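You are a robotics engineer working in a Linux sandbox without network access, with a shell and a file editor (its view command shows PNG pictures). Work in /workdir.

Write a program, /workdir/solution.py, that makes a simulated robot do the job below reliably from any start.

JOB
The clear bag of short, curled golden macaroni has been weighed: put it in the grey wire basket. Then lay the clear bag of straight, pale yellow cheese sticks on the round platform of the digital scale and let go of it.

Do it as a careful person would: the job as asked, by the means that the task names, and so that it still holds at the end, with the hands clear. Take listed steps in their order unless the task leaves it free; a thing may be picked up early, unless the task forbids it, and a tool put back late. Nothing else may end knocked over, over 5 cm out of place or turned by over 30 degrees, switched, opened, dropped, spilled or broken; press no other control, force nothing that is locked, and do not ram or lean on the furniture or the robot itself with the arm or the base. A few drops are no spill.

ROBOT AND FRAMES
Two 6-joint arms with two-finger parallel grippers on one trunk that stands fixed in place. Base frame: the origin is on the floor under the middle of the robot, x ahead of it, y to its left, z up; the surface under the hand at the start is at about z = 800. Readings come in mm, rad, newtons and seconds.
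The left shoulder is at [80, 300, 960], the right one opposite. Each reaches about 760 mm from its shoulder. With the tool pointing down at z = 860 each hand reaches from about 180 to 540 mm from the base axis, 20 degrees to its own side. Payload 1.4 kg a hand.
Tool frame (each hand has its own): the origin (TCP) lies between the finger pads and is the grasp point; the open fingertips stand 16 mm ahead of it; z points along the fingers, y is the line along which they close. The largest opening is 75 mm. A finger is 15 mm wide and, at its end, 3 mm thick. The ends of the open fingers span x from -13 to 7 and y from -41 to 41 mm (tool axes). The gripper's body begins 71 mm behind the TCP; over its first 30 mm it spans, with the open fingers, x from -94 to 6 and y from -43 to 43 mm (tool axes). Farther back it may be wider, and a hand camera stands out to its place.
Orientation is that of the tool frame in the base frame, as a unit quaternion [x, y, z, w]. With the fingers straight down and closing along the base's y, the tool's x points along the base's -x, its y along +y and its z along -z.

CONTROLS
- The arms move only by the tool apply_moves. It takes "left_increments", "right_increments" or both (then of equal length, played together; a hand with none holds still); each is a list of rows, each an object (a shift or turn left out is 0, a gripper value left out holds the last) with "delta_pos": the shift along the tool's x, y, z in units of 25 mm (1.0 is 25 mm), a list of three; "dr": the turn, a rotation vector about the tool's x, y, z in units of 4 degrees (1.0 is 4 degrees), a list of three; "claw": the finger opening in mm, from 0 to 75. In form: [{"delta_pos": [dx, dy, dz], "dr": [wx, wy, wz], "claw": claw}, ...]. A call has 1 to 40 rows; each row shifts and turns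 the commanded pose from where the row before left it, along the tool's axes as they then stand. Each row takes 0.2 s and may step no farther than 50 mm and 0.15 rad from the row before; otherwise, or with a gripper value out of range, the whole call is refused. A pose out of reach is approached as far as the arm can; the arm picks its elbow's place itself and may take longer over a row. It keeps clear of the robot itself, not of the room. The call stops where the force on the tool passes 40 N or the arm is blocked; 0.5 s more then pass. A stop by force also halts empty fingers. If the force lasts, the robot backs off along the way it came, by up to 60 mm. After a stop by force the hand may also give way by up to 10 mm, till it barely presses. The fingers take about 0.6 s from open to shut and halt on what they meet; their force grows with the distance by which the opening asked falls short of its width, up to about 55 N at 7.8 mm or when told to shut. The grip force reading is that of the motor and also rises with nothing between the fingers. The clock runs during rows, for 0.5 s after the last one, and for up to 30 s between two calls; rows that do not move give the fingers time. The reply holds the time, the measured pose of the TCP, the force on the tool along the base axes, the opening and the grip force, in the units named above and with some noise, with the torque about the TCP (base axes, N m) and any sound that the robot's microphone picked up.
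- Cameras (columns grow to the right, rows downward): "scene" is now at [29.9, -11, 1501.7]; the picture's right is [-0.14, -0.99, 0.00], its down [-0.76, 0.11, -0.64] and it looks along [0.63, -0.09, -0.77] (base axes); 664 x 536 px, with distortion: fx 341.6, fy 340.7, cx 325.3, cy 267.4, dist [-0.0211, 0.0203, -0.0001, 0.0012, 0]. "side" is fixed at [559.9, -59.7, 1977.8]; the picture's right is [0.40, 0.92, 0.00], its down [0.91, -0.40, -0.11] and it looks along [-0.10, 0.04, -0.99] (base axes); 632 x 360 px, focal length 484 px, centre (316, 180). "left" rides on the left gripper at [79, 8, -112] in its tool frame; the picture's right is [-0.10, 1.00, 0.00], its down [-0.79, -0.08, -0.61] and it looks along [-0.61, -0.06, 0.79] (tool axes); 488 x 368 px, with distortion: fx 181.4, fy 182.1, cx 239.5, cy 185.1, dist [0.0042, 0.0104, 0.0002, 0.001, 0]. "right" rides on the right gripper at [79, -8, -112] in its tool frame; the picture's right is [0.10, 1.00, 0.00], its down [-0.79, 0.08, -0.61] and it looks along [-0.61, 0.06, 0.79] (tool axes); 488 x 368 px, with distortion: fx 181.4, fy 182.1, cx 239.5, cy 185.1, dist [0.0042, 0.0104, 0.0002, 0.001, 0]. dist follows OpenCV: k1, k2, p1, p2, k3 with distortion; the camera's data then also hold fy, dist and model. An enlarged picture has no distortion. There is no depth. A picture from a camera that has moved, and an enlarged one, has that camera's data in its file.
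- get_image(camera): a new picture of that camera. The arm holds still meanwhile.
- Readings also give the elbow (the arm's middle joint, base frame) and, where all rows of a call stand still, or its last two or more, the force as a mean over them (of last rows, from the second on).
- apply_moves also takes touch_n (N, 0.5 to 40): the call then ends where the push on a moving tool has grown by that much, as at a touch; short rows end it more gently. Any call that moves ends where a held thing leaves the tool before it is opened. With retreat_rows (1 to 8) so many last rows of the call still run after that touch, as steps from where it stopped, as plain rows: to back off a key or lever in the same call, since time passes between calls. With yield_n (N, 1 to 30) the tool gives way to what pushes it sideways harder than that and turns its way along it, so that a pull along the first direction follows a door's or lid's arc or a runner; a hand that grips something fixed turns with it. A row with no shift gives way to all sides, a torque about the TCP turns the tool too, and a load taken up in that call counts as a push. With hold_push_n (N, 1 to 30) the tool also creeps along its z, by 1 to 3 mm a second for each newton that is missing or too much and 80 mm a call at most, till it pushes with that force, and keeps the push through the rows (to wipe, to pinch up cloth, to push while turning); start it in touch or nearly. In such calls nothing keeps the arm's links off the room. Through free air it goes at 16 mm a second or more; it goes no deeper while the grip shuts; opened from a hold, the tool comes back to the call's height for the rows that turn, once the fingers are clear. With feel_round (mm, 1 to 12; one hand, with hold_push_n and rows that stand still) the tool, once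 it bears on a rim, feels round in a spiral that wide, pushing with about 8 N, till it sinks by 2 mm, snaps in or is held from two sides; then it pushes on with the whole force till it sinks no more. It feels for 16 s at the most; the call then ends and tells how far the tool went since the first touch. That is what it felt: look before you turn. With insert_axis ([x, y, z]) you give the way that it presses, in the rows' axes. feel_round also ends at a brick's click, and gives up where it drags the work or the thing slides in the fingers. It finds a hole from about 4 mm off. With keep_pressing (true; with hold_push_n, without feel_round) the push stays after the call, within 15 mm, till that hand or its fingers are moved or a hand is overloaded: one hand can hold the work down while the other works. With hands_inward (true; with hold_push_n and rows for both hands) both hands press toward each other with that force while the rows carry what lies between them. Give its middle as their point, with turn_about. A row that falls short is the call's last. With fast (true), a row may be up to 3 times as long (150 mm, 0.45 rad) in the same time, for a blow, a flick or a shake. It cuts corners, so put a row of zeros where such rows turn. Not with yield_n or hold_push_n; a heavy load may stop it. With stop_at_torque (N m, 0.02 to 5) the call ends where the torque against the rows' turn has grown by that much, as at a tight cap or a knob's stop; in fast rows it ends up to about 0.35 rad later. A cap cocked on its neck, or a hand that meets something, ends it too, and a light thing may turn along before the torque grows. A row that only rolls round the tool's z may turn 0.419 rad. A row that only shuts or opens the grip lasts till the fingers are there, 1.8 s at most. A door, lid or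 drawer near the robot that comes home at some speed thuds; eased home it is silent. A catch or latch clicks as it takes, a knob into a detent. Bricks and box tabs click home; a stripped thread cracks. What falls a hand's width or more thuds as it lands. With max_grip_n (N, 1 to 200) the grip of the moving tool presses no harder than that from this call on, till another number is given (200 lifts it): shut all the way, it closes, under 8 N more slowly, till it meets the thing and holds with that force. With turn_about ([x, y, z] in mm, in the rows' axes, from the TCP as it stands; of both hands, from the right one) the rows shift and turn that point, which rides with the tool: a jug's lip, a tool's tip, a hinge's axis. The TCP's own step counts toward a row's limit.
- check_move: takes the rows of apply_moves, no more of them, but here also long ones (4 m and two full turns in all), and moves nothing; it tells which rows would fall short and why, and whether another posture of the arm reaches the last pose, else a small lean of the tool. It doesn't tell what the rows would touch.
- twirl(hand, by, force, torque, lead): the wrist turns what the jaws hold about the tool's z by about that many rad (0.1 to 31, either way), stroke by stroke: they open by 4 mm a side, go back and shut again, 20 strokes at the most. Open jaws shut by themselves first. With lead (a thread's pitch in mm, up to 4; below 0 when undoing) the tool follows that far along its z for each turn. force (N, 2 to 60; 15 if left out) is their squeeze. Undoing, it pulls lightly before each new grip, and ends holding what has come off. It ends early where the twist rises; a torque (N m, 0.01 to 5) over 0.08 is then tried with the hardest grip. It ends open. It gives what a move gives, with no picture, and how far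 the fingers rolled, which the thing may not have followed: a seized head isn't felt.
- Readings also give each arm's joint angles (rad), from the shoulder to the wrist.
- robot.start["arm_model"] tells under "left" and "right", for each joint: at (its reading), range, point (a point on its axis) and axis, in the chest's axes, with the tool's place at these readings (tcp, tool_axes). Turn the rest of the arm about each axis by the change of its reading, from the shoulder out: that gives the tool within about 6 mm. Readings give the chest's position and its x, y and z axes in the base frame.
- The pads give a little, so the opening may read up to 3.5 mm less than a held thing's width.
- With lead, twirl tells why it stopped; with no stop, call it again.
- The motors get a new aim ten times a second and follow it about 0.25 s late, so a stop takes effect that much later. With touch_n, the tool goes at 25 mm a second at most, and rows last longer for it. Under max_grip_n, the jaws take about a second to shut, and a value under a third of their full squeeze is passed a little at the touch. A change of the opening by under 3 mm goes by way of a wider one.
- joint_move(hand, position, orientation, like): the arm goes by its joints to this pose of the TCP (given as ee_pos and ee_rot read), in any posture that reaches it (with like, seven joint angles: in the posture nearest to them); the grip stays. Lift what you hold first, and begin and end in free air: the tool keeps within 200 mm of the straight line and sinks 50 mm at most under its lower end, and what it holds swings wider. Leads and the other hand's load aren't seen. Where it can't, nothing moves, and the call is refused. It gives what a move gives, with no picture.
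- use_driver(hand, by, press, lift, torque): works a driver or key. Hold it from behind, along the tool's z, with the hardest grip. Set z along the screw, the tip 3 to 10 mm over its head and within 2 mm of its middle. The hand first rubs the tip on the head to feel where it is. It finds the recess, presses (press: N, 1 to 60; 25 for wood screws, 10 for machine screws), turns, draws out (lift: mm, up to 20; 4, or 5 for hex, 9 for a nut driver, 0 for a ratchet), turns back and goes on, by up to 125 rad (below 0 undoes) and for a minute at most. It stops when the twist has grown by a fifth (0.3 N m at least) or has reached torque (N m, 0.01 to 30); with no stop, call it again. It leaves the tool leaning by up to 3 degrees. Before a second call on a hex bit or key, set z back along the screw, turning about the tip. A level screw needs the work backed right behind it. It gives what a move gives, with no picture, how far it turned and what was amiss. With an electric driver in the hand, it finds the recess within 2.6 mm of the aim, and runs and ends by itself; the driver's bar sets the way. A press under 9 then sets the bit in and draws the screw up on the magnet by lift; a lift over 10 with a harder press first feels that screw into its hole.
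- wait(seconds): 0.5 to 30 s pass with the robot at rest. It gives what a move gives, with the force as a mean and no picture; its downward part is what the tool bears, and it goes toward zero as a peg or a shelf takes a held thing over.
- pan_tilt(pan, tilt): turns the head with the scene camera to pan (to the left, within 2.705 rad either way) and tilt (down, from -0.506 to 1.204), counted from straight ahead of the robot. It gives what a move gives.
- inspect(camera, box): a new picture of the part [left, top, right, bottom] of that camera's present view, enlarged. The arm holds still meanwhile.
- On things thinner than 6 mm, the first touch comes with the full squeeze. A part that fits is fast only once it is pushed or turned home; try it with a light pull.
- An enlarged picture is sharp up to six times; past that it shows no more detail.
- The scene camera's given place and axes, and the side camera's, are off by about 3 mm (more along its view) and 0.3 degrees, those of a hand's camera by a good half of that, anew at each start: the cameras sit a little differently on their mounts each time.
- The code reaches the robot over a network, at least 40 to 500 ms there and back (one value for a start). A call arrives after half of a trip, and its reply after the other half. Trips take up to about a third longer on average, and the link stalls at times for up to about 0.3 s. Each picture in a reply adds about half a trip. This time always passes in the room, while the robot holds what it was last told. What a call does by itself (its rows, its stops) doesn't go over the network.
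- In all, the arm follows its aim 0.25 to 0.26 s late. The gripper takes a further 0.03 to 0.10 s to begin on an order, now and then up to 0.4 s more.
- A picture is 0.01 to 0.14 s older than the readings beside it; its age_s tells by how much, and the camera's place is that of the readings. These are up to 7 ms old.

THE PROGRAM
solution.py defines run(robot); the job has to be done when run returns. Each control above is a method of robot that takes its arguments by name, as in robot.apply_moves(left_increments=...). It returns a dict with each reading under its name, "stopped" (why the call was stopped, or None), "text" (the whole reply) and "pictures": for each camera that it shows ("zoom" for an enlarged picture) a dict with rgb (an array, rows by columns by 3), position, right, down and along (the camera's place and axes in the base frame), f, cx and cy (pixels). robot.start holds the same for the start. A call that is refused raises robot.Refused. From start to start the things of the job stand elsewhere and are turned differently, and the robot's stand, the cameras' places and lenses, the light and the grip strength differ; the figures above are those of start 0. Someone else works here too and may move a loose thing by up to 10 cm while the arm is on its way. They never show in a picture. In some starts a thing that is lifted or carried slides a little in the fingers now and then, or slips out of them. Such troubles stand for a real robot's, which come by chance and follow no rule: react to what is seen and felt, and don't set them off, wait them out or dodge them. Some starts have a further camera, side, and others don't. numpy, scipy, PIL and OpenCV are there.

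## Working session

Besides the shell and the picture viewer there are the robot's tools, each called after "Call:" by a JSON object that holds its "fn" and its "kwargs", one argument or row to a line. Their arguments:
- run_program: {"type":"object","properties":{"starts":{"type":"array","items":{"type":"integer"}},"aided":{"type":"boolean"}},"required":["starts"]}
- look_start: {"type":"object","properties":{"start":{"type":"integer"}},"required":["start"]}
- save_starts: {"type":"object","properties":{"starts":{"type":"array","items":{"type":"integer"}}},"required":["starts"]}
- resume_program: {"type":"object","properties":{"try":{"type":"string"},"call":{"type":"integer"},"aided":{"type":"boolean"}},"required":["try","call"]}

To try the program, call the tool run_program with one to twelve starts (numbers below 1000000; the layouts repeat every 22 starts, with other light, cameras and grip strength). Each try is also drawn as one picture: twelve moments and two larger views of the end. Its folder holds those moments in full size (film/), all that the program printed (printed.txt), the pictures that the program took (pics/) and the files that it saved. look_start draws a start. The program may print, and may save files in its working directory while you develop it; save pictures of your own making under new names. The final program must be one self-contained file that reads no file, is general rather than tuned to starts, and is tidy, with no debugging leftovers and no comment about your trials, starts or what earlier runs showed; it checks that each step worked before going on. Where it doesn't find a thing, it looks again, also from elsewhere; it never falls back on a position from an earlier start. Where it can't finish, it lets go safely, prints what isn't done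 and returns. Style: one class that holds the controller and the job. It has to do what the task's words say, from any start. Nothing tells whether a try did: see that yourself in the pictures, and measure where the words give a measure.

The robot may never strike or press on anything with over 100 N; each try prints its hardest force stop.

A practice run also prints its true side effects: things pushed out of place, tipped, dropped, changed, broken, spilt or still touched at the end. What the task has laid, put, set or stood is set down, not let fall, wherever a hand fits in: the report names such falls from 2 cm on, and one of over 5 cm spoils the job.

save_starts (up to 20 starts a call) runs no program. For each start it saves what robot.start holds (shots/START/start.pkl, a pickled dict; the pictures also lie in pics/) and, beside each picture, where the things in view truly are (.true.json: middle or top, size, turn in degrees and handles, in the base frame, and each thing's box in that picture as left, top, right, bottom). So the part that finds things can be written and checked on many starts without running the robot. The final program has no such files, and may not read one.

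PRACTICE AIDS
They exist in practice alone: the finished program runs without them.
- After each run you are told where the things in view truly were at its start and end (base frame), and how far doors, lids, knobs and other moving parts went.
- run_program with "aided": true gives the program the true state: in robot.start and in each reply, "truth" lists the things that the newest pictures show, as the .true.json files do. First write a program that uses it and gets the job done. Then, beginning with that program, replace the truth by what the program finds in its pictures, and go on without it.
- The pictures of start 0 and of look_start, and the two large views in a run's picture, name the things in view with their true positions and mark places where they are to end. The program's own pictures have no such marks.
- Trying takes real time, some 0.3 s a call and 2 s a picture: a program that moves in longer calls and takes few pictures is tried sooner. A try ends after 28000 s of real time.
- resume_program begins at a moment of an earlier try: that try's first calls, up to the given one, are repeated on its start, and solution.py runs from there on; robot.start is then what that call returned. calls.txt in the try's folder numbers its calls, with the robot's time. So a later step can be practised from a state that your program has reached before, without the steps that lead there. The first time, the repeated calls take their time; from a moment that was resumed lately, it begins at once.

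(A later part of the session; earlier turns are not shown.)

View /workdir/v/z.png

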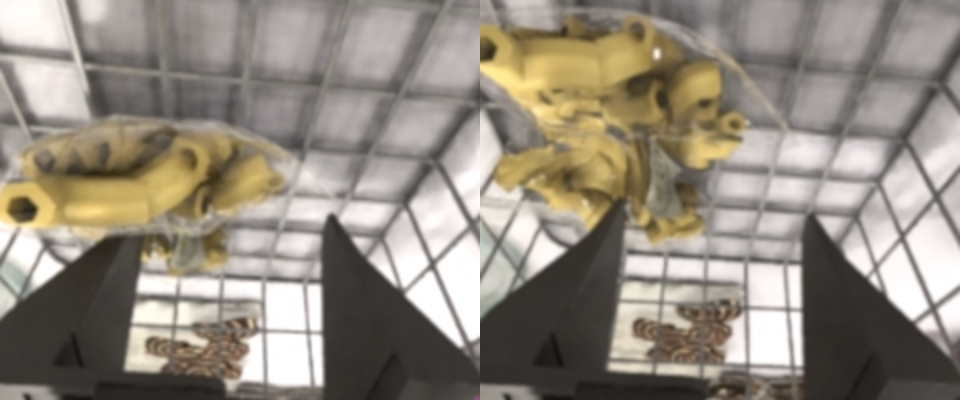

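```bash
cd /workdir && cat -n main.py | sed -n 1,420p
```

```text
     1	"""Put the macaroni bag in the wire basket, then lay the cheese stick bag on the scale.
     2	
     3	Lengths are in mm and angles in degrees, in the base frame.
     4	A hand pose is [x, y, z, heading, lean, roll]: the fingers lean from straight down toward
     5	the heading, and at roll 0 they close along a level line.
     6	A frame is [x, y, turn]: the scale's lies in its platform, the basket's in its middle.
     7	"""
     8	import cv2
     9	import numpy as np
    10	from scipy.spatial.transform import Rotation
    11	
    12	
    13	class BagWeigher:
    14	    SIDE = {"left": 1, "right": -1}
    15	    MACARONI, CHEESE = "macaroni bag", "cheese stick bag"
    16	    HUE = {MACARONI: 45.0, CHEESE: 50.0}
    17	
    18	    TABLE = 800.0
    19	    PLATFORM = TABLE + 36
    20	    PANEL = TABLE + 28
    21	    BASKET_FLOOR = TABLE + 5
    22	    RIM = TABLE + 147
    23	    BAG_TOP, FLAP_SHIFT = 20.0, 15.0
    24	    WORK_MIDDLE, WORK_HALF = np.array([570.0, 0.0]), np.array([270.0, 540.0])
    25	
    26	    OPEN, FINGERTIP, FIRM_FOLD = 75.0, 16.0, 2.0
    27	    GRIP_N, PRESS_N = 30.0, 8.0
    28	    HIGH = RIM + 90
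    29	    ATTEMPTS = 8
    30	
    31	    class Unfinished(Exception):
    32	        """The job cannot be taken any farther."""
    33	
    34	    def __init__(self, robot):
    35	        self.robot = robot
    36	        self.state = robot.start
    37	        self.arms = {hand: self.arm_geometry(robot.start["arm_model"][hand]) for hand in self.SIDE}
    38	        self.command = {hand: self.measured(hand) for hand in self.SIDE}
    39	        self.pose = {hand: np.r_[place, np.degrees(np.arctan2(-axes[0, 1], axes[1, 1])), 0, 0]
    40	                     for hand, (place, axes) in self.command.items()}
    41	        self.views = dict(robot.start["pictures"])
    42	        self.white = {}
    43	        self.hue = dict(self.HUE)
    44	        self.scale = self.basket = None
    45	        self.carrier = None
    46	        self.pinched_at = np.zeros(2)
    47	
    48	    # ------------------------------------------------------------------ geometry
    49	
    50	    @staticmethod
    51	    def unit(angle):
    52	        return np.stack([np.cos(np.radians(angle)), np.sin(np.radians(angle))], -1)
    53	
    54	    def to_frame(self, points, frame):
    55	        offset = points[..., :2] - frame[:2]
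    56	        return np.stack([offset @ self.unit(frame[2]), offset @ self.unit(frame[2] + 90)], -1)
    57	
    58	    def from_frame(self, points, frame):
    59	        return frame[:2] + points @ self.unit(frame[2] + np.array([0, 90]))
    60	
    61	    @staticmethod
    62	    def differ(frame, other):
    63	        return np.linalg.norm(frame[:2] - other[:2]) > 10 or abs(np.sin(np.radians(frame[2] - other[2]))) > 0.1
    64	
    65	    @staticmethod
    66	    def outline_distance(points, half, corner):
    67	        """Distance to a rounded rectangle about the origin, negative inside it."""
    68	        beyond = np.abs(points) - half + corner
    69	        return np.linalg.norm(np.maximum(beyond, 0), axis=-1) + np.minimum(beyond.max(-1), 0) - corner
    70	
    71	    def basket_half(self, z):
    72	        """Half length and half width of the basket's tapering wall at height z."""
    73	        share = np.clip((np.asarray(z) - self.TABLE) / (self.RIM - self.TABLE), 0, 1)
    74	        return np.array([137.0, 97.0]) + 9.5 * share[..., None]
    75	
    76	    def outside_basket(self, points):
    77	        return self.outline_distance(self.to_frame(points, self.basket), self.basket_half(points[..., 2]), 22)
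    78	
    79	    def outside_scale(self, points):
    80	        return self.outline_distance(self.to_frame(points, self.scale) + [32, 0], np.array([96, 62]), 15)
    81	
    82	    def support(self, place):
    83	        """Height of the surface under a place."""
    84	        if self.outside_scale(place) < 0:
    85	            return self.PLATFORM
    86	        if self.outside_basket(np.r_[place[:2], self.TABLE]) < 0:
    87	            return self.BASKET_FLOOR
    88	        return self.TABLE
    89	
    90	    # ------------------------------------------------------------------ reach and clearance
    91	
    92	    def arm_geometry(self, model):
    93	        """Link lengths and limits of an arm, in the upright plane that it works in."""
    94	        chest = np.array(self.state["chest position"])
    95	        points, axes, limits = np.array(model["point"]) + chest, np.array(model["axis"]), np.array(model["range"])
    96	        wrist = points[6] + axes[6] * ((points[5] - points[6]) @ axes[6])
    97	        outward = np.cross(axes[1], [0, 0, 1])
    98	        chain = np.array([[(p - points[0]) @ outward, p[2]] for p in (points[1], points[3], points[4], wrist)])
    99	        links = np.diff(chain, axis=0)
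   100	        bends = -np.diff(np.r_[np.pi / 2, np.arctan2(links[:, 1], links[:, 0])])
   101	        bend_limits = np.array([limits[j] - model["at"][j] + bend for j, bend in zip((1, 3, 4), bends)])
   102	        bend_limits[1, 0] = max(bend_limits[1, 0], 0.3)
   103	        return {"pivot": points[0, :2], "shoulder": chain[0], "lengths": np.linalg.norm(links, axis=1),
   104	                "bend limits": bend_limits + [0.06, -0.06], "roll limit": limits[6, 1] - 0.2,
   105	                "wrist": np.array(model["tool_axes"]) @ (wrist - chest - model["tcp"])}
   106	
   107	    @staticmethod
   108	    def tool_axes(poses):
   109	        heading, lean, roll = np.moveaxis(np.radians(poses[..., 3:]), -1, 0)
   110	        z = np.stack([np.cos(heading) * np.sin(lean), np.sin(heading) * np.sin(lean), -np.cos(lean)], -1)
   111	        level = np.stack([-np.sin(heading), np.cos(heading), np.zeros_like(heading)], -1)
   112	        y = level * np.cos(roll)[..., None] + np.cross(z, level) * np.sin(roll)[..., None]
   113	        return np.stack([np.cross(y, z), y, z], -1)
   114	
   115	    def bearing(self, hand, place):
   116	        out = place[:2] - self.arms[hand]["pivot"]
   117	        return np.degrees(np.arctan2(out[1], out[0]))
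   118	
   119	    def reachable(self, hand, poses):
   120	        arm, axes = self.arms[hand], self.tool_axes(poses)
   121	        upper, fore, last = arm["lengths"]
   122	        wrist = poses[..., :3] + axes @ arm["wrist"]
   123	        out = wrist[..., :2] - arm["pivot"]
   124	        radius = np.linalg.norm(out, axis=-1)
   125	        out = out / radius[..., None]
   126	        slope = np.arctan2(axes[..., 2, 2], (axes[..., :2, 2] * out).sum(-1))
   127	        ahead = radius - last * np.cos(slope) - arm["shoulder"][0]
   128	        above = wrist[..., 2] - last * np.sin(slope) - arm["shoulder"][1]
   129	        elbow = np.arccos(np.clip((ahead ** 2 + above ** 2 - upper ** 2 - fore ** 2) / (2 * upper * fore), -1, 1))
   130	        rise = np.arctan2(above, ahead) + np.arctan2(fore * np.sin(elbow), upper + fore * np.cos(elbow))
   131	        bends = np.stack([np.pi / 2 - rise, elbow, rise - elbow - slope], -1)
   132	        roll_cos = (axes[..., :2, 0] * out).sum(-1) * np.sin(slope) - axes[..., 2, 0] * np.cos(slope)
   133	        within = (bends > arm["bend limits"][:, 0]) & (bends < arm["bend limits"][:, 1])
   134	        return within.all(-1) & (roll_cos > np.cos(arm["roll limit"]))
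   135	
   136	    def leaned(self, hand, poses):
   137	        """The poses with the least added lean that brings them in reach, and where that works."""
   138	        added = np.arange(0.0, 72, 2)
   139	        trials = np.repeat(poses[..., None, :], len(added), -2)
   140	        trials[..., 4] += added
   141	        good = self.reachable(hand, trials) & (trials[..., 4] <= 75)
   142	        result = poses.copy()
   143	        result[..., 4] += added[good.argmax(-1)]
   144	        return result, good.any(-1)
   145	
   146	    def clearance(self, poses, gap):
   147	        """Room between the hand, as a set of balls, and the table, scale and basket."""
   148	        balls = [(85, 0, -120, 22), (45, 0, -130, 12), (-44, 0, -125, 38), (-44, 0, -166, 42), (-44, 0, -215, 50)]
   149	        for side in (-1, 1):
   150	            balls += [(x, side * 30, -84, 16) for x in (-80, -44, -8)]
   151	            balls += [(x, side * (gap / 2 + 14), -64, 16) for x in (-80, -44, -8)]
   152	        fingers = [(x, side * (gap / 2 + 3), z, 10) for side in (-1, 1) for x, z in ((-3, 6), (-8, -15), (-35, -38))]
   153	        balls = np.array(balls + fingers, float)
   154	        points = poses[..., None, :3] + np.einsum("...ij,kj->...ki", self.tool_axes(poses), balls[:, :3])
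   155	        z = points[..., 2]
   156	        basket = np.hypot(self.outside_basket(points), np.maximum(z - self.RIM, 0)) - 3
   157	        scale = np.hypot(np.maximum(self.outside_scale(points), 0), np.maximum(z - self.PLATFORM, 0))
   158	        below = np.minimum(scale, z - self.TABLE)
   159	        below[..., -len(fingers):] = np.inf
   160	        return (np.minimum(basket, below) - balls[:, 3]).min(-1)
   161	
   162	    def plan_descent(self, hand, spots, costs, surface, top, gap, rolls=(0,), most_lean=50):
   163	        """The best upright way from the top down to fingertips on one of the spots, or None."""
   164	        turns, rolls = np.meshgrid(np.arange(-75, 76, 7.5), rolls)
   165	        turns, rolls = turns.ravel(), rolls.ravel()
   166	        bottom = surface + self.FINGERTIP
   167	        heights = np.linspace(top, bottom, int((top - bottom) / 20) + 2)
   168	        poses = np.zeros((len(spots), len(turns), len(heights), 6))
   169	        poses[..., :2] = spots[:, None, None]
   170	        poses[..., 2] = heights
   171	        poses[..., 3] = self.bearing(hand, spots.mean(0)) + turns[:, None]
   172	        poses[..., 5] = rolls[:, None]
   173	        lean = self.leaned(hand, poses[:, :, -1])[0][..., 4]
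   174	        poses[..., :2] -= (self.FINGERTIP * np.sin(np.radians(lean))[..., None] * self.unit(poses[:, :, 0, 3]))[:, :, None]
   175	        poses, good = self.leaned(hand, poses)
   176	        low = heights <= bottom + 50
   177	        poses[:, :, low, 4] = poses[:, :, low, 4].max(-1, keepdims=True)
   178	        room, lean = self.clearance(poses, gap).min(-1), poses[:, :, -1, 4]
   179	        score = np.minimum(room, 30) - 0.3 * lean - 0.05 * np.abs(turns) - costs[:, None]
   180	        score[~good.all(-1) | (room < 3) | (lean > most_lean)] = -np.inf
   181	        best = np.unravel_index(score.argmax(), score.shape)
   182	        return poses[best] if np.isfinite(score[best]) else None
   183	
   184	    # ------------------------------------------------------------------ motion
   185	
   186	    def measured(self, hand):
   187	        return np.array(self.state[hand + "_ee_pos"], float), Rotation.from_quat(self.state[hand + "_ee_rot"]).as_matrix()
   188	
   189	    def fingertips(self, hand):
   190	        place, axes = self.measured(hand)
   191	        return place + self.FINGERTIP * axes[:, 2]
   192	
   193	    def send(self, hand, rows, **options):
   194	        """Plays rows; if they are cut short, the command starts again from where the hand is."""
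   195	        self.state = self.robot.apply_moves(**{hand + "_increments": rows}, **options)
   196	        if self.state["stopped"] or "out of reach" in self.state["text"]:
   197	            self.command[hand] = self.measured(hand)
   198	            self.pose[hand][:3] = self.command[hand][0]
   199	            return False
   200	        return True
   201	
   202	    def follow(self, hand, poses, step):
   203	        """Goes through the poses at no more than step mm a row; tells whether it got there."""
   204	        poses = np.atleast_2d(poses)
   205	        if not len(poses):
   206	            return True
   207	        place, axes = self.command[hand]
   208	        rows = []
   209	        for pose, goal_axes in zip(poses, self.tool_axes(poses)):
   210	            shift, turn = pose[:3] - place, Rotation.from_matrix(axes.T @ goal_axes).as_rotvec()
   211	            count = int(max(np.linalg.norm(shift) / step, np.linalg.norm(turn) / 0.11)) + 1
   212	            for i in range(count):
   213	                row_axes = axes @ Rotation.from_rotvec(turn * i / count).as_matrix()
   214	                rows.append({"delta_pos": (shift @ row_axes / count / 25).tolist(),
   215	                             "dr": (np.degrees(turn) / count / 4).tolist()})
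   216	            place, axes = pose[:3].copy(), goal_axes
   217	        passed = np.vstack([self.pose[hand], poses])
   218	        self.command[hand], self.pose[hand] = (place, axes), poses[-1].copy()
   219	        for first in range(0, len(rows), 40):
   220	            if not self.send(hand, rows[first:first + 40]):
   221	                nearest = np.linalg.norm(passed[:, :3] - self.pose[hand][:3], axis=1).argmin()
   222	                self.pose[hand][3:] = passed[nearest, 3:]
   223	                return False
   224	        return True
   225	
   226	    def line(self, hand, start, end):
   227	        """Reachable poses along a straight line, without its start."""
   228	        count = int(max(np.linalg.norm(end[:3] - start[:3]) / 35, np.abs(end[3:] - start[3:]).max() / 6)) + 1
   229	        return self.leaned(hand, np.linspace(start, end, count + 1)[1:])[0]
   230	
   231	    def travel(self, hand, goal, lowest):
   232	        """Up, across and down to the goal, as low as leaves room for the hand and its load."""
   233	        here, gap = self.pose[hand], self.state[hand + "_finger_gap"]
   234	        for height in np.r_[np.arange(lowest, self.HIGH, 30), self.HIGH]:
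   235	            up, over = here.copy(), goal.copy()
   236	            up[2], over[2] = max(height, here[2]), max(height, goal[2])
   237	            across = self.line(hand, up, over)
   238	            if height < self.HIGH:
   239	                needed = min(25, self.clearance(np.array([up, over]), gap).min()) - 1
   240	                load_room = np.abs(self.outside_basket(across)).min() if self.carrier else np.inf
   241	                if self.clearance(across, gap).min() >= needed and load_room > 75:
   242	                    break
   243	        return self.follow(hand, np.vstack([self.line(hand, here, up), across, self.line(hand, over, goal)]), 36)
   244	
   245	    def park(self, hand):
   246	        """Takes a hand high and aside, out of the head camera's view of the work."""
   247	        side = self.SIDE[hand]
   248	        goal = self.leaned(hand, np.array([300, side * 420, self.HIGH, side * 20, 10, 0], float))[0]
   249	        for _ in range(3):
   250	            if np.allclose(self.pose[hand], goal) or self.travel(hand, goal, self.HIGH):
   251	                return
   252	        raise self.Unfinished(f"the {hand} arm is blocked")
   253	
   254	    def set_grip(self, hand, opening):
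   255	        for _ in range(2):
   256	            if self.send(hand, [{"claw": opening}] * 2, max_grip_n=self.GRIP_N):
   257	                return
   258	
   259	    def touch_down(self, hand, way, surface, force):
   260	        """Follows a way down, then feels for the surface and presses on it with that force.
   261	
   262	        The soft arm lags the command in proportion to the push, and the hand yields sideways,
   263	        which the command makes up for. Tells whether the surface was met where it should be.
   264	        """
   265	        goal = way[-1]
   266	        pose = goal.copy()
   267	        pose[2] += 28
   268	        if not self.follow(hand, np.vstack([way[way[:, 2] > pose[2] + 10], pose]), 22):
   269	            return False
   270	        while pose[2] > surface - 60:
   271	            before, axes = self.measured(hand)
   272	            lean = np.degrees(np.arctan2(axes[:2, 2] @ self.unit(goal[3]), -axes[2, 2]))
   273	            pose[:2] = goal[:2] + np.clip(pose[:2] - goal[:2] - 0.5 * (before[:2] - goal[:2]), -18, 18)
   274	            pose[4] = goal[4] + np.clip(pose[4] - goal[4] - 0.5 * (lean - goal[4]), -5, 0)
   275	            pose[2] -= 7
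   276	            pose = self.leaned(hand, pose)[0]
   277	            if not self.follow(hand, pose, 5):
   278	                return False
   279	            z, push = self.measured(hand)[0][2], self.state[hand + "_ft_force"][2]
   280	            lag, stalled = z - pose[2], before[2] - z < 3
   281	            if (stalled and lag > 16 and push >= force) or lag > 20 + 3 * force or (lag > 12 and push > force + 5):
   282	                return z < goal[2] + 45
   283	        return False
   284	
   285	    def slide(self, hand, way, height, step):
   286	        """Goes up or down a way to that height."""
   287	        heights = np.linspace(self.pose[hand][2], height, int(abs(height - self.pose[hand][2]) / 20) + 2)[1:]
   288	        poses = np.column_stack([np.interp(heights, way[::-1, 2], column) for column in way[::-1].T])
   289	        poses[:, 2] = heights
   290	        return self.follow(hand, self.leaned(hand, poses)[0], step)
   291	
   292	    # ------------------------------------------------------------------ pictures
   293	
   294	    @staticmethod
   295	    def camera_matrix(picture):
   296	        lens = np.array([[picture["f"], 0, picture["cx"]], [0, picture["f"], picture["cy"]], [0, 0, 1]])
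   297	        return lens @ np.array([picture["right"], picture["down"], picture["along"]])
   298	
   299	    def turn_head(self, pan):
   300	        self.state = self.robot.pan_tilt(pan=pan, tilt=0.9)
   301	        self.views["scene"] = self.robot.get_image(camera="scene")["pictures"]["scene"]
   302	
   303	    def look(self, point, radius, camera="scene"):
   304	        """An enlarged, white-balanced picture of the surroundings of a point."""
   305	        view = self.views[camera]
   306	        height, width = view["rgb"].shape[:2]
   307	        u, v, depth = self.camera_matrix(view) @ (point - view["position"])
   308	        half = np.minimum(view["f"] * radius / depth * np.array([1, height / width]), [width / 2, height / 2])
   309	        middle = np.clip([u / depth, v / depth], half, [width, height] - half)
   310	        box = [int(edge) for edge in np.r_[middle - half, middle + half]]
   311	        picture = dict(self.robot.inspect(camera=camera, box=box)["pictures"]["zoom"])
   312	        picture["rgb"] = cv2.GaussianBlur(picture["rgb"].astype(np.float32), (0, 0), 0.6)
   313	        if camera not in self.white:
   314	            self.white[camera] = self.table_white(picture)
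   315	        picture["rgb"] /= self.white[camera]
   316	        return picture
   317	
   318	    def flatten(self, picture, frame, half, z, pitch):
   319	        """The level plane at height z as seen from above: rows along the frame's x, columns along its y."""
   320	        corner = np.r_[self.from_frame(-half, frame), z] - picture["position"]
   321	        plane = np.column_stack([np.r_[self.unit(frame[2] + 90) * pitch, 0], np.r_[self.unit(frame[2]) * pitch, 0], corner])
   322	        rows, columns = (2 * half / pitch).astype(int) + 1
   323	        return cv2.warpPerspective(picture["rgb"], self.camera_matrix(picture) @ plane, (columns, rows),
   324	                                   flags=cv2.INTER_LINEAR | cv2.WARP_INVERSE_MAP)
   325	
   326	    def table_white(self, picture):
   327	        pixels = self.flatten(picture, np.r_[self.WORK_MIDDLE + [30, 0], 0], np.array([170, 400]), self.TABLE, 4)
   328	        pixels = pixels.reshape(-1, 3)
   329	        pale = pixels[(pixels.min(1) > 0.7 * pixels.max(1)) & (pixels.max(1) < 252)]
   330	        if len(pale) < 100:
   331	            return np.full(3, 255, np.float32)
   332	        return np.median(pale[pale.sum(1) >= np.median(pale.sum(1))], axis=0)
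   333	
   334	    # ------------------------------------------------------------------ finding things
   335	
   336	    def best_frame(self, picture, likeness, middle, half, turns, pitch):
   337	        """The frame within half of the middle at which the likeness peaks, and that peak."""
   338	        best, found = -np.inf, None
   339	        for turn in turns:
   340	            frame = np.r_[middle, turn]
   341	            span = np.ceil(np.abs(self.unit(turn + np.array([0, 90]))) @ half / pitch) * pitch
   342	            scores = likeness(picture, frame, span, pitch)
   343	            peak = np.unravel_index(scores.argmax(), scores.shape)
   344	            if scores[peak] > best:
   345	                best, found = scores[peak], np.r_[self.from_frame(np.array(peak) * pitch - span, frame), turn]
   346	        return found, best
   347	
   348	    def scale_likeness(self, picture, frame, span, pitch):
   349	        """Correlation with the scale's dark panel, its display and its red and blue keys."""
   350	        half = np.array([24, 60])
   351	        points = np.moveaxis(np.mgrid[-24:25:pitch, -60:61:pitch], 0, -1)
   352	        template = np.full(points.shape[:2] + (3,), 0.95, np.float32)
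   353	        for y, size, colour in ((0, (17, 56.5), (0.25, 0.31, 0.36)), (24.5, (11, 25), (0.68, 0.8, 0.7)),
   354	                                (-19, (9, 8.5), (1.0, 0.5, 0.58)), (-42, (9, 8.5), (0.58, 0.74, 0.86))):
   355	            inside = np.clip(0.5 - self.outline_distance(points - [0, y], np.array(size), 3) / pitch, 0, 1)
   356	            template += inside[..., None] * (np.array(colour) - template)
   357	        panel = np.r_[self.from_frame(np.array([-100, 0]), frame), frame[2]]
   358	        seen = np.clip(self.flatten(picture, panel, span + half, self.PANEL, pitch), 0.2, 1.1)
   359	        stress_colour = (3 * np.eye(3) - 2 / 3).astype(np.float32)
   360	        return cv2.matchTemplate(cv2.transform(seen, stress_colour), cv2.transform(template, stress_colour),
   361	                                 cv2.TM_CCOEFF_NORMED)
   362	
   363	    def basket_likeness(self, picture, frame, span, pitch):
   364	        """How much of the basket's five wire rings shows as thin dark lines."""
   365	        margin, levels = 160 // pitch, np.linspace(self.TABLE + 3, self.RIM, 5)
   366	        rows, columns = (2 * span / pitch).astype(int) + 1
   367	        total = np.zeros((rows, columns), np.float32)
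   368	        grey = dict(picture, rgb=picture["rgb"][..., 2])
   369	        for z in levels:
   370	            plane = np.log(self.flatten(grey, frame, span + margin * pitch, z, pitch) + 0.1)
   371	            half = np.round(self.basket_half(z) / pitch).astype(int)
   372	            for axis in (0, 1):
   373	                beside = np.minimum(np.roll(plane, 6 // pitch, axis), np.roll(plane, -6 // pitch, axis))
   374	                length = 2 * (half[1 - axis] - 20 // pitch) + 1
   375	                lines = cv2.blur(np.clip((beside - plane) / 0.12, 0, 1), (length, 1) if axis == 0 else (1, length))
   376	                for side in (-1, 1):
   377	                    row, column = margin + side * half[axis] * np.eye(2, dtype=int)[axis]
   378	                    total += lines[row:row + rows, column:column + columns]
   379	        return total / (4 * len(levels))
   380	
   381	    def find_scale(self, picture, middle, half):
   382	        frame, _ = self.best_frame(picture, self.scale_likeness, middle, half, np.arange(-180, 180, 6), 4)
   383	        frame, score = self.best_frame(picture, self.scale_likeness, frame[:2], np.array([16, 16]),
   384	                                       frame[2] + np.arange(-7, 7.5), 1)
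   385	        return frame if score > 0.55 else None
   386	
   387	    def find_basket(self, picture, middle, half):
   388	        frame, _ = self.best_frame(picture, self.basket_likeness, middle, half, np.arange(-90, 90, 3), 3)
   389	        frame, score = self.best_frame(picture, self.basket_likeness, frame[:2], np.array([10, 10]),
   390	                                       frame[2] + np.arange(-3, 3.5), 1)
   391	        return frame if score > 0.3 else None
   392	
   393	    @staticmethod
   394	    def snack_colour(rgb):
   395	        """Where a white-balanced picture has the yellow of the snacks, with hue and saturation."""
   396	        hue, saturation, value = cv2.split(cv2.cvtColor(rgb, cv2.COLOR_RGB2HSV))
   397	        return (hue > 39.5) & (hue < 58) & (saturation > 0.27) & (value > 0.25), hue, saturation
   398	
   399	    def find_bags(self, picture):
   400	        """Bag-sized patches of snack pieces, each with its middle, outline, area, hue and support."""
   401	        frame, z, pitch = np.r_[self.WORK_MIDDLE, 0], self.TABLE + self.BAG_TOP, 2
   402	        plane = self.flatten(picture, frame, self.WORK_HALF, z, pitch)
   403	        yellow, hue, saturation = self.snack_colour(plane)
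   404	        disc = cv2.getStructuringElement(cv2.MORPH_ELLIPSE, (9, 9))
   405	        solid = cv2.morphologyEx(yellow.astype(np.uint8), cv2.MORPH_OPEN, np.ones((2, 2), np.uint8))
   406	        solid = cv2.morphologyEx(cv2.morphologyEx(solid, cv2.MORPH_CLOSE, disc), cv2.MORPH_OPEN, disc)
   407	        count, labels = cv2.connectedComponents(cv2.dilate(solid, disc))
   408	        eye, bags = picture["position"], []
   409	        for label in range(1, count):
   410	            patch = (labels == label) & yellow
   411	            area = patch.sum() * pitch ** 2
   412	            if not 1200 < area < 15000 or np.median(saturation[patch]) > 0.57:
   413	                continue
   414	            points = np.argwhere(patch) * pitch + self.WORK_MIDDLE - self.WORK_HALF
   415	            raised = eye[:2] + (points - eye[:2]) * (eye[2] - self.PLATFORM - self.BAG_TOP) / (eye[2] - z)
   416	            if self.support(raised.mean(0)) == self.PLATFORM:
   417	                points = raised
   418	            outline = cv2.convexHull(points.astype(np.float32))
   419	            moments = cv2.moments(outline)
   420	            middle = np.array([moments["m10"], moments["m01"]]) / moments["m00"]
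```

```bash
cd /workdir && cat -n main.py | sed -n '421,$p'; cat dev.py; cat picks.py
```

```text
   421	            bags.append({"middle": middle, "outline": outline[:, 0], "area": area, "support": self.support(middle),
   422	                         "hue": float(np.median(hue[patch])), "flap": self.flap_side(plane, patch)})
   423	        return bags
   424	
   425	    @staticmethod
   426	    def flap_side(plane, patch):
   427	        """The way from a bag's contents to its empty flap, which lies opposite the white label."""
   428	        pixels = np.argwhere(patch)
   429	        hull = cv2.fillConvexPoly(np.zeros(patch.shape, np.float32), cv2.convexHull(pixels[:, ::-1].copy()), 1)
   430	        whiteness = cv2.blur(hull * np.clip(plane[..., 2] - 0.6, 0, None), (11, 11))
   431	        away = pixels.mean(0) - np.unravel_index(whiteness.argmax(), whiteness.shape)
   432	        return away / np.linalg.norm(away)
   433	
   434	    def pick_out(self, name, bags):
   435	        """The named bag: the macaroni is the more golden, the cheese sticks the paler yellow."""
   436	        bags = sorted(bags, key=lambda bag: -bag["area"])[:2]
   437	        if len(bags) == 2 and abs(bags[0]["hue"] - bags[1]["hue"]) > 2:
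   438	            return (min if name == self.MACARONI else max)(bags, key=lambda bag: bag["hue"])
   439	        for bag in bags:
   440	            if min(self.hue, key=lambda kind: abs(self.hue[kind] - bag["hue"])) == name:
   441	                return bag
   442	        return None
   443	
   444	    def survey(self, name):
   445	        """With the hands aside, finds the scale, the basket and the named bag."""
   446	        for hand in self.SIDE:
   447	            self.park(hand)
   448	        middle = np.r_[self.WORK_MIDDLE, self.TABLE]
   449	        looks = [("scene", 0, 0, 540), ("scene", 0, 0, 400), ("scene", 0.3, 250, 420), ("scene", -0.3, -250, 420)]
   450	        if "side" in self.views:
   451	            looks.append(("side", 0, 0, 700))
   452	        scale = basket = bag = None
   453	        for camera, pan, aside, radius in looks:
   454	            if abs(self.state["head pan, tilt"][0] - pan) > 0.05:
   455	                self.turn_head(pan)
   456	            picture = self.look(middle + [0, aside, 0], radius, camera)
   457	            if scale is None:
   458	                scale = self.find_scale(picture, self.WORK_MIDDLE, self.WORK_HALF - 80)
   459	            if basket is None:
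   460	                basket = self.find_basket(picture, self.WORK_MIDDLE, self.WORK_HALF - 100)
   461	            if scale is not None and basket is not None:
   462	                self.scale, self.basket = scale, basket
   463	                bag = self.pick_out(name, self.find_bags(picture))
   464	                if bag is not None:
   465	                    break
   466	        if abs(self.state["head pan, tilt"][0]) > 0.05:
   467	            self.turn_head(0)
   468	        if bag is None:
   469	            missing = "scale" if scale is None else "basket" if basket is None else name
   470	            raise self.Unfinished(f"the {missing} is nowhere to be seen")
   471	        self.hue[name] = bag["hue"]
   472	        return bag
   473	
   474	    def unchanged(self, bag):
   475	        """Whether the bag and the basket, as far as the arm lets them show, are still where they were."""
   476	        picture = self.look(np.r_[self.WORK_MIDDLE, self.TABLE], 540)
   477	        basket, _ = self.best_frame(picture, self.basket_likeness, self.basket[:2], np.array([110, 110]),
   478	                                    self.basket[2] + np.arange(-12, 13, 3), 3)
   479	        inside = [min(cv2.pointPolygonTest(bag["outline"], point.tolist(), True) for point in seen["outline"])
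   480	                  for seen in self.find_bags(picture)]
   481	        return max(inside, default=-np.inf) > -12 and not self.differ(basket, self.basket)
   482	
   483	    def place_has_moved(self, name):
   484	        """Looks at the bag's place anew and keeps what it finds."""
   485	        known, find = (self.basket, self.find_basket) if name == self.MACARONI else (self.scale, self.find_scale)
   486	        seen = find(self.look(np.r_[known[:2], self.PLATFORM], 340), known[:2], np.array([120, 120]))
   487	        if seen is None or not self.differ(seen, known):
   488	            return False
   489	        known[:] = seen
   490	        return True
   491	
   492	    def hand_view(self, hand):
   493	        """A picture of the hand's camera, where it shows snacks, and each pixel's distance from the fingertips."""
   494	        picture = self.robot.get_image(camera=hand)["pictures"][hand]
   495	        u, v, depth = self.camera_matrix(picture) @ (self.fingertips(hand) - picture["position"])
   496	        rgb = picture["rgb"].astype(np.float32)
   497	        pale = rgb[(rgb.min(2) > 0.7 * rgb.max(2)) & (rgb.sum(2) > np.median(rgb.sum(2)))]
   498	        yellow = self.snack_colour(rgb / (np.median(pale, axis=0) if len(pale) else np.float32(255)))[0]
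   499	        yellow = cv2.morphologyEx(yellow.astype(np.uint8), cv2.MORPH_OPEN, np.ones((3, 3), np.uint8)) > 0
   500	        rows, columns = np.indices(yellow.shape)
   501	        return picture, yellow, np.hypot(columns - u / depth, rows - v / depth) * depth / picture["f"]
   502	
   503	    def holding(self, hand):
   504	        """Whether the shut fingers stand apart, or the hand's camera sees snacks at their tips."""
   505	        if self.state[hand + "_finger_gap"] > 1.0:
   506	            return True
   507	        _, yellow, distance = self.hand_view(hand)
   508	        return yellow[distance < 35].mean() > 0.15
   509	
   510	    def stays_behind(self, hand, way, height):
   511	        """Raises the open hand; tells whether the bag moves in its picture as a thing at rest does."""
   512	        spot, views = self.fingertips(hand), [self.hand_view(hand)]
   513	        self.slide(hand, way, height, 10)
   514	        views.append(self.hand_view(hand))
   515	        spot_rows, bag_rows = [], []
   516	        for picture, yellow, distance in views:
   517	            rows = np.nonzero(yellow & (distance < 75))[0]
   518	            if len(rows) < 200:
   519	                return True
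   520	            _, v, depth = self.camera_matrix(picture) @ (spot - picture["position"])
   521	            spot_rows.append(v / depth)
   522	            bag_rows.append(np.percentile(rows, 80))
   523	        return bag_rows[0] - bag_rows[1] > 0.25 * (spot_rows[0] - spot_rows[1])
   524	
   525	    # ------------------------------------------------------------------ the job
   526	
   527	    def whole_middle(self, bag):
   528	        """The middle of a bag with its empty flap."""
   529	        return bag["middle"] + self.FLAP_SHIFT * bag["flap"]
   530	
   531	    def in_place(self, name, bag):
   532	        if name == self.MACARONI:
   533	            return self.outside_basket(np.r_[bag["middle"], self.RIM]) < 0
   534	        return bag["support"] == self.PLATFORM and np.linalg.norm(self.whole_middle(bag) - self.scale[:2]) < 27
   535	
   536	    def plan_pinch(self, hand, bag):
   537	        offsets = np.array([[0, 0]] + [r * self.unit(a) for r in (12, 24) for a in range(0, 360, 45)])
   538	        costs = 0.03 * (offsets ** 2).sum(1)
   539	        top = self.HIGH if bag["support"] == self.BASKET_FLOOR else bag["support"] + 130
   540	        most_lean = 50 if bag["support"] == self.PLATFORM else 38
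   541	        return self.plan_descent(hand, bag["middle"] + offsets, costs, bag["support"], top, self.OPEN, most_lean=most_lean)
   542	
   543	    def plan_release(self, hand, name):
   544	        if name == self.CHEESE:
   545	            spot = self.from_frame(self.pinched_at, np.r_[self.scale[:2], self.bearing(hand, self.scale)])
   546	            return self.plan_descent(hand, spot[None], np.zeros(1), self.PLATFORM, self.PLATFORM + 90,
   547	                                     self.OPEN, most_lean=58)
   548	        offsets = np.array([(x, y) for x in range(-60, 61, 15) for y in (-20, 0, 20)], float)
   549	        return self.plan_descent(hand, self.from_frame(offsets, self.basket), np.linalg.norm(offsets * [0.1, 0.2], axis=1),
   550	                                 self.BASKET_FLOOR, self.HIGH, self.OPEN)
   551	
   552	    def draw_nearer(self, hand, bag):
   553	        """Slides a bag that lies too far off for a pinch nearer, with the shut fingertips on it."""
   554	        inward = self.bearing(hand, bag["middle"]) + 180
   555	        spots = bag["middle"] + np.outer([0, 15, 30], self.unit(inward))
   556	        way = self.plan_descent(hand, spots, np.array([0, 3, 8]), self.TABLE, self.TABLE + 110, 0, (-90, 90), 56)
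   557	        if way is None or bag["support"] != self.TABLE:
   558	            raise self.Unfinished("the bag lies out of reach")
   559	
   560	        def merit(turn):
   561	            track = bag["middle"] + np.outer([40, 70, 100], self.unit(inward + turn))
   562	            track = np.column_stack([track, np.full(len(track), self.TABLE)])
   563	            return min(80, self.outside_scale(track).min(), self.outside_basket(track).min()) - 0.1 * abs(turn)
   564	
   565	        pull = 100 * self.unit(inward + max(range(-60, 61, 15), key=merit))
   566	        self.set_grip(hand, 0)
   567	        if self.travel(hand, way[0], self.TABLE + 130) and self.touch_down(hand, way, self.TABLE, 4):
   568	            self.follow(hand, self.pose[hand] + np.r_[pull, 0, 0, 0, 0], 8)
   569	
   570	    def pick_up(self, hand, bag, way, trust):
   571	        """Presses the open fingers on the bag, pinches a fold and lifts it a little; tells whether it is firm."""
   572	        self.set_grip(hand, self.OPEN)
   573	        if not self.travel(hand, way[0], self.HIGH - 60) or not (trust or self.unchanged(bag)):
   574	            return False
   575	        if not self.touch_down(hand, way, bag["support"], self.PRESS_N):
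   576	            self.slide(hand, way, way[0, 2], 15)
   577	            return False
   578	        self.set_grip(hand, 0)
   579	        self.carrier = hand
   580	        self.pinched_at = self.to_frame(self.fingertips(hand), np.r_[self.whole_middle(bag), way[-1, 3]])
   581	        self.slide(hand, way, self.measured(hand)[0][2] + 40, 8)
   582	        if self.state[hand + "_finger_gap"] >= self.FIRM_FOLD:
   583	            return True
   584	        if self.state[hand + "_finger_gap"] < 1.0 or not self.set_down(hand, way, bag["support"]):
   585	            self.release(hand, way, self.pose[hand][2])
   586	        return False
   587	
   588	    def set_down(self, hand, way, surface):
   589	        """Lowers the load to the foot of a way and lets go of it; tells whether it landed."""
   590	        down = way[way[:, 2] < self.pose[hand][2] + 1]
   591	        if not self.touch_down(hand, down if len(down) else way[-1:], surface, 0):
   592	            return False
   593	        self.release(hand, way, self.measured(hand)[0][2] + 12)
   594	        return True
   595	
   596	    def release(self, hand, way, height):
   597	        """Opens with no weight on the bag, works it off a finger that it clings to, and backs out."""
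   598	        for attempt in range(4):
   599	            self.slide(hand, way, height, 6)
   600	            if attempt:
   601	                self.set_grip(hand, self.OPEN / 2)
   602	            self.set_grip(hand, self.OPEN)
   603	            if self.stays_behind(hand, way, height + 35):
   604	                break
   605	        self.carrier = None
   606	        self.slide(hand, way, max(way[0, 2], self.pose[hand][2]), 14)
   607	
   608	    def deliver(self, hand, name):
   609	        """Carries the held bag over its place, makes sure the place is still there and sets it down."""
   610	        surface = self.BASKET_FLOOR if name == self.MACARONI else self.PLATFORM
   611	        for _ in range(5):
   612	            way = self.plan_release(hand, name)
   613	            if way is None:
   614	                raise self.Unfinished(f"the place for the {name} is out of reach")
   615	            arrived = self.travel(hand, way[0], self.PLATFORM + 90)
   616	            if not self.holding(hand):
   617	                print(f"The {name} slipped from the fingers; looking for it again.")
   618	                self.carrier = None
   619	                return
   620	            if arrived and not self.place_has_moved(name) and self.set_down(hand, way, surface):
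   621	                return
   622	        raise self.Unfinished(f"the {name} could not be set down in its place")
   623	
   624	    def put_away(self, name):
   625	        """Brings one bag to its place and sees that it lies there."""
   626	        last = None
   627	        for _ in range(self.ATTEMPTS):
   628	            bag = self.survey(name)
   629	            if self.in_place(name, bag):
   630	                return
   631	            self.pinched_at = np.zeros(2)
   632	            hands = sorted(self.SIDE, key=lambda hand: np.linalg.norm(bag["middle"] - self.arms[hand]["pivot"]))
   633	            hand = next((hand for hand in hands if self.plan_release(hand, name) is not None), None)
   634	            if hand is None:
   635	                raise self.Unfinished(f"the place for the {name} is out of reach")
   636	            seen = np.r_[bag["middle"], self.basket[:2]]
   637	            seen_before = last is not None and np.abs(seen - last).max() < 8
   638	            last = seen
   639	            way = self.plan_pinch(hand, bag)
   640	            if way is None:
   641	                self.draw_nearer(hand, bag)
   642	            elif self.pick_up(hand, bag, way, seen_before):
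   643	                self.deliver(hand, name)
   644	        if not self.in_place(name, self.survey(name)):
   645	            raise self.Unfinished(f"the {name} does not lie in its place")
   646	
   647	    def give_up(self):
   648	        """Lays a held bag on what is under it, opens the hand and takes both hands away."""
   649	        hand = self.carrier
   650	        try:
   651	            if hand:
   652	                here, surface = self.pose[hand], self.support(self.pose[hand][:2])
   653	                way = np.vstack([here, self.line(hand, here, np.r_[here[:2], surface + self.FINGERTIP, here[3:]])])
   654	                if not self.set_down(hand, way, surface):
   655	                    self.release(hand, way, self.pose[hand][2])
   656	            for hand in self.SIDE:
   657	                self.park(hand)
   658	        except (self.Unfinished, self.robot.Refused) as trouble:
   659	            print(f"The hands could not be taken away ({trouble}).")
   660	
   661	    def run(self):
   662	        todo = "put the macaroni bag in the basket and lay the cheese stick bag on the scale"
   663	        try:
   664	            self.turn_head(0)
   665	            self.put_away(self.MACARONI)
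   666	            todo = "lay the cheese stick bag on the scale"
   667	            self.put_away(self.CHEESE)
   668	            print("Done: the macaroni bag is in the basket and the cheese stick bag lies on the scale.")
   669	        except (self.Unfinished, self.robot.Refused) as trouble:
   670	            print(f"Not done: {todo} ({trouble}).")
   671	            self.give_up()
   672	
   673	
   674	def run(robot):
   675	    BagWeigher(robot).run()

import pickle, sys, inspect as _inspect
np.set_printoptions(precision=1,suppress=True,linewidth=200)
class Spy:
    def __init__(s,robot):
        s.robot=robot; s.start=robot.start; s.Refused=robot.Refused; s.log=[]; s.f=open('detail.txt','w'); s.job=None; s.T={}; s.n=0
        s.see(robot.start)
    def see(s,r):
        for t in r.get('truth') or []:
            n=t['name']
            if n[:4] in('maca','chee','deli','digi'):
                c=np.array(t['centre']); o=s.T.get(n)
                if o is None or np.linalg.norm(c-o)>6:
                    s.T[n]=c; print('      T',n[:4],c,t.get('yaw',''),'lowcorner %d top %d'%(min(k[2] for k in t['corners']),t['top_z']) if 'corners' in t else '',file=s.f)
    def __getattr__(s,name):
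        def call(**kw):
            r=getattr(s.robot,name)(**kw); s.n+=1
            tag='/'.join([f.function for f in _inspect.stack(0)[1:7] if f.function not in('send','follow','run','put_away','<module>')][:2][::-1])
            for k,v in r.get('pictures',{}).items(): s.log.append(dict(cam=k,pic=v,truth=r.get('truth'),tag=tag,n=s.n))
            if name=='apply_moves':
                h='left' if 'left_increments' in kw else 'right'; pc=s.job.command[h][0]; p=np.array(r[h+'_ee_pos'])
                print(f"{s.n} [{r['time_s']:.0f}] {tag} {h[0]} p{p} e{p-pc} ori{s.job.pose[h][3:]} F{np.array(r[h+'_ft_force']).round().astype(int)} gap {r[h+'_finger_gap']} gf {r[h+'_finger_force']}",(r['stopped'] or '')[:110],'OUTOFREACH' if 'out of reach' in r['text'] else '',[l for l in r['text'].split('\n') if 'sound' in l or 'hear' in l] or '',file=s.f,flush=True)
            else: print(s.n,name,tag,file=s.f)
            s.see(r); return r
        return call
def run(robot):
    spy=Spy(robot); j=BagWeigher(spy); spy.job=j
    vary(j,spy)
    def wrap(n):
        fn=getattr(j,n)
        def g(*a,**k):
            r=fn(*a,**k)
            sh=lambda r:{a:(round(b,1) if isinstance(b,float) else b) for a,b in r.items() if a!='outline'} if isinstance(r,dict) else r
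            txt=r
            if n=='plan_descent' and r is not None: txt=f'{r[0]} {r[-1]} room {j.clearance(r,a[5]).min():.0f}'
            if n=='best_frame':
                if a[-1]!=1 and len(a[-2])!=9: return r
                txt=(r[0],round(float(r[1]),2))
            if n=='find_bags': txt=[sh(b) for b in r]
            print('    >',n,sh(txt),file=spy.f,flush=True); return r
        setattr(j,n,g)
    for n in('plan_descent','best_frame','find_bags','unchanged','stays_behind','holding','in_place','touch_down','place_has_moved','pick_up'): wrap(n)
    try: j.run()
    finally: pickle.dump(spy.log,open('log.pkl','wb'))

def vary(j,spy):
    import random
    rng=random.Random(str(j.state['left_ee_pos'])+str(j.state['right_ee_pos'])); fn=j.put_away
    def g(name):
        if VARY: j.GRIP_N,j.PRESS_N=rng.choice(VARY)
        print('    # COND',name[:4],j.GRIP_N,j.PRESS_N,file=spy.f); return fn(name)
    j.put_away=g
VARY=[(30,8),(30,11),(45,8),(45,11)]
"""one line per pick from detail.txt"""
import re,glob,sys,numpy as np
def nums(s): return [float(x) for x in re.findall(r'-?\d+\.?\d*',s)]
for pre in sys.argv[1:]:
  for f in sorted(glob.glob(f'runs/{pre}_*/detail.txt')):
    out=[];T={};cond='';name='maca';prev=None;sc=None
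    for l in open(f):
        m=re.match(r'\s+T (\w+) \[(.*?)\]',l)
        if m:
            new=np.array(nums(m[2]))
            if m[1] in('deli','digi') and m[1] in T: out.append(f'<{m[1]} {(new-T[m[1]])[:2].astype(int)} in {prev["tag"] if prev else ""}>')
            T[m[1]]=new; continue
        if '# COND' in l: w=l.split(); name=w[2]; out.append(f'\n   {name} G{w[3]} P{w[4]}:'); continue
        m=re.match(r'(\d+) \[(\d+)\] (\S+) (\w) p\[(.*?)\] e\[(.*?)\] ori\[(.*?)\] F\[(.*?)\] gap (\S+) gf (\S+)(.*)',l)
        if m:
            c=dict(n=m[1],tag=m[3],p=nums(m[5]),e=nums(m[6]),o=nums(m[7]),F=nums(m[8]),gap=float(m[9]),gf=float(m[10]),rest=m[11].strip())
            if c['tag']=='pick_up/set_grip' and c['gap']<60: out.append(f"#{c['n']} lean{prev['o'][1]:.0f} z{prev['p'][2]:.0f} lag{prev['e'][2]:.0f} F{prev['F'][2]:.0f} g0={c['gap']}")
            if c['tag']=='pick_up/slide': out.append(f"g1={c['gap']}")
            if c['tag']=='deliver/travel': out.append(f"g2={c['gap']}")
            if c['tag']=='release/set_grip' and prev['tag']=='release/slide': out.append(f"rel(g={prev['gap']},h={T[name][2]:.0f})")
            if c['tag'].startswith('draw') and 'DRAW' not in out[-1]: out.append('DRAW')
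            if c['rest']: out.append(f"[{c['n']} {c['tag']} {c['rest'][:9]} {'LEFT' if 'left the' in c['rest'] else c['rest'][9:70]}]")
            prev=c; continue
        m=re.match(r'\s+> (\w+) (.*)',l)
        if m:
            if m[1] in('unchanged','stays_behind','touch_down','holding','pick_up') and 'False' in m[2]: out.append('!'+m[1])
            if m[1]=='stays_behind': out.append(f'h={T[name][2]:.0f}')
            if m[1]=='place_has_moved' and 'True' in m[2]: out.append('MOVED')
            if m[1]=='in_place' and (name=='chee' and T['chee'][2]>835): out.append(f"{'OK' if 'True' in m[2] else 'REDO'} off{(T['chee']-T['digi']-[30,0,0])[:2].astype(int)}")
            elif m[1]=='in_place' and 'True' in m[2]: out.append('OK')
    print(f.split('/')[1],' '.join(out))
```

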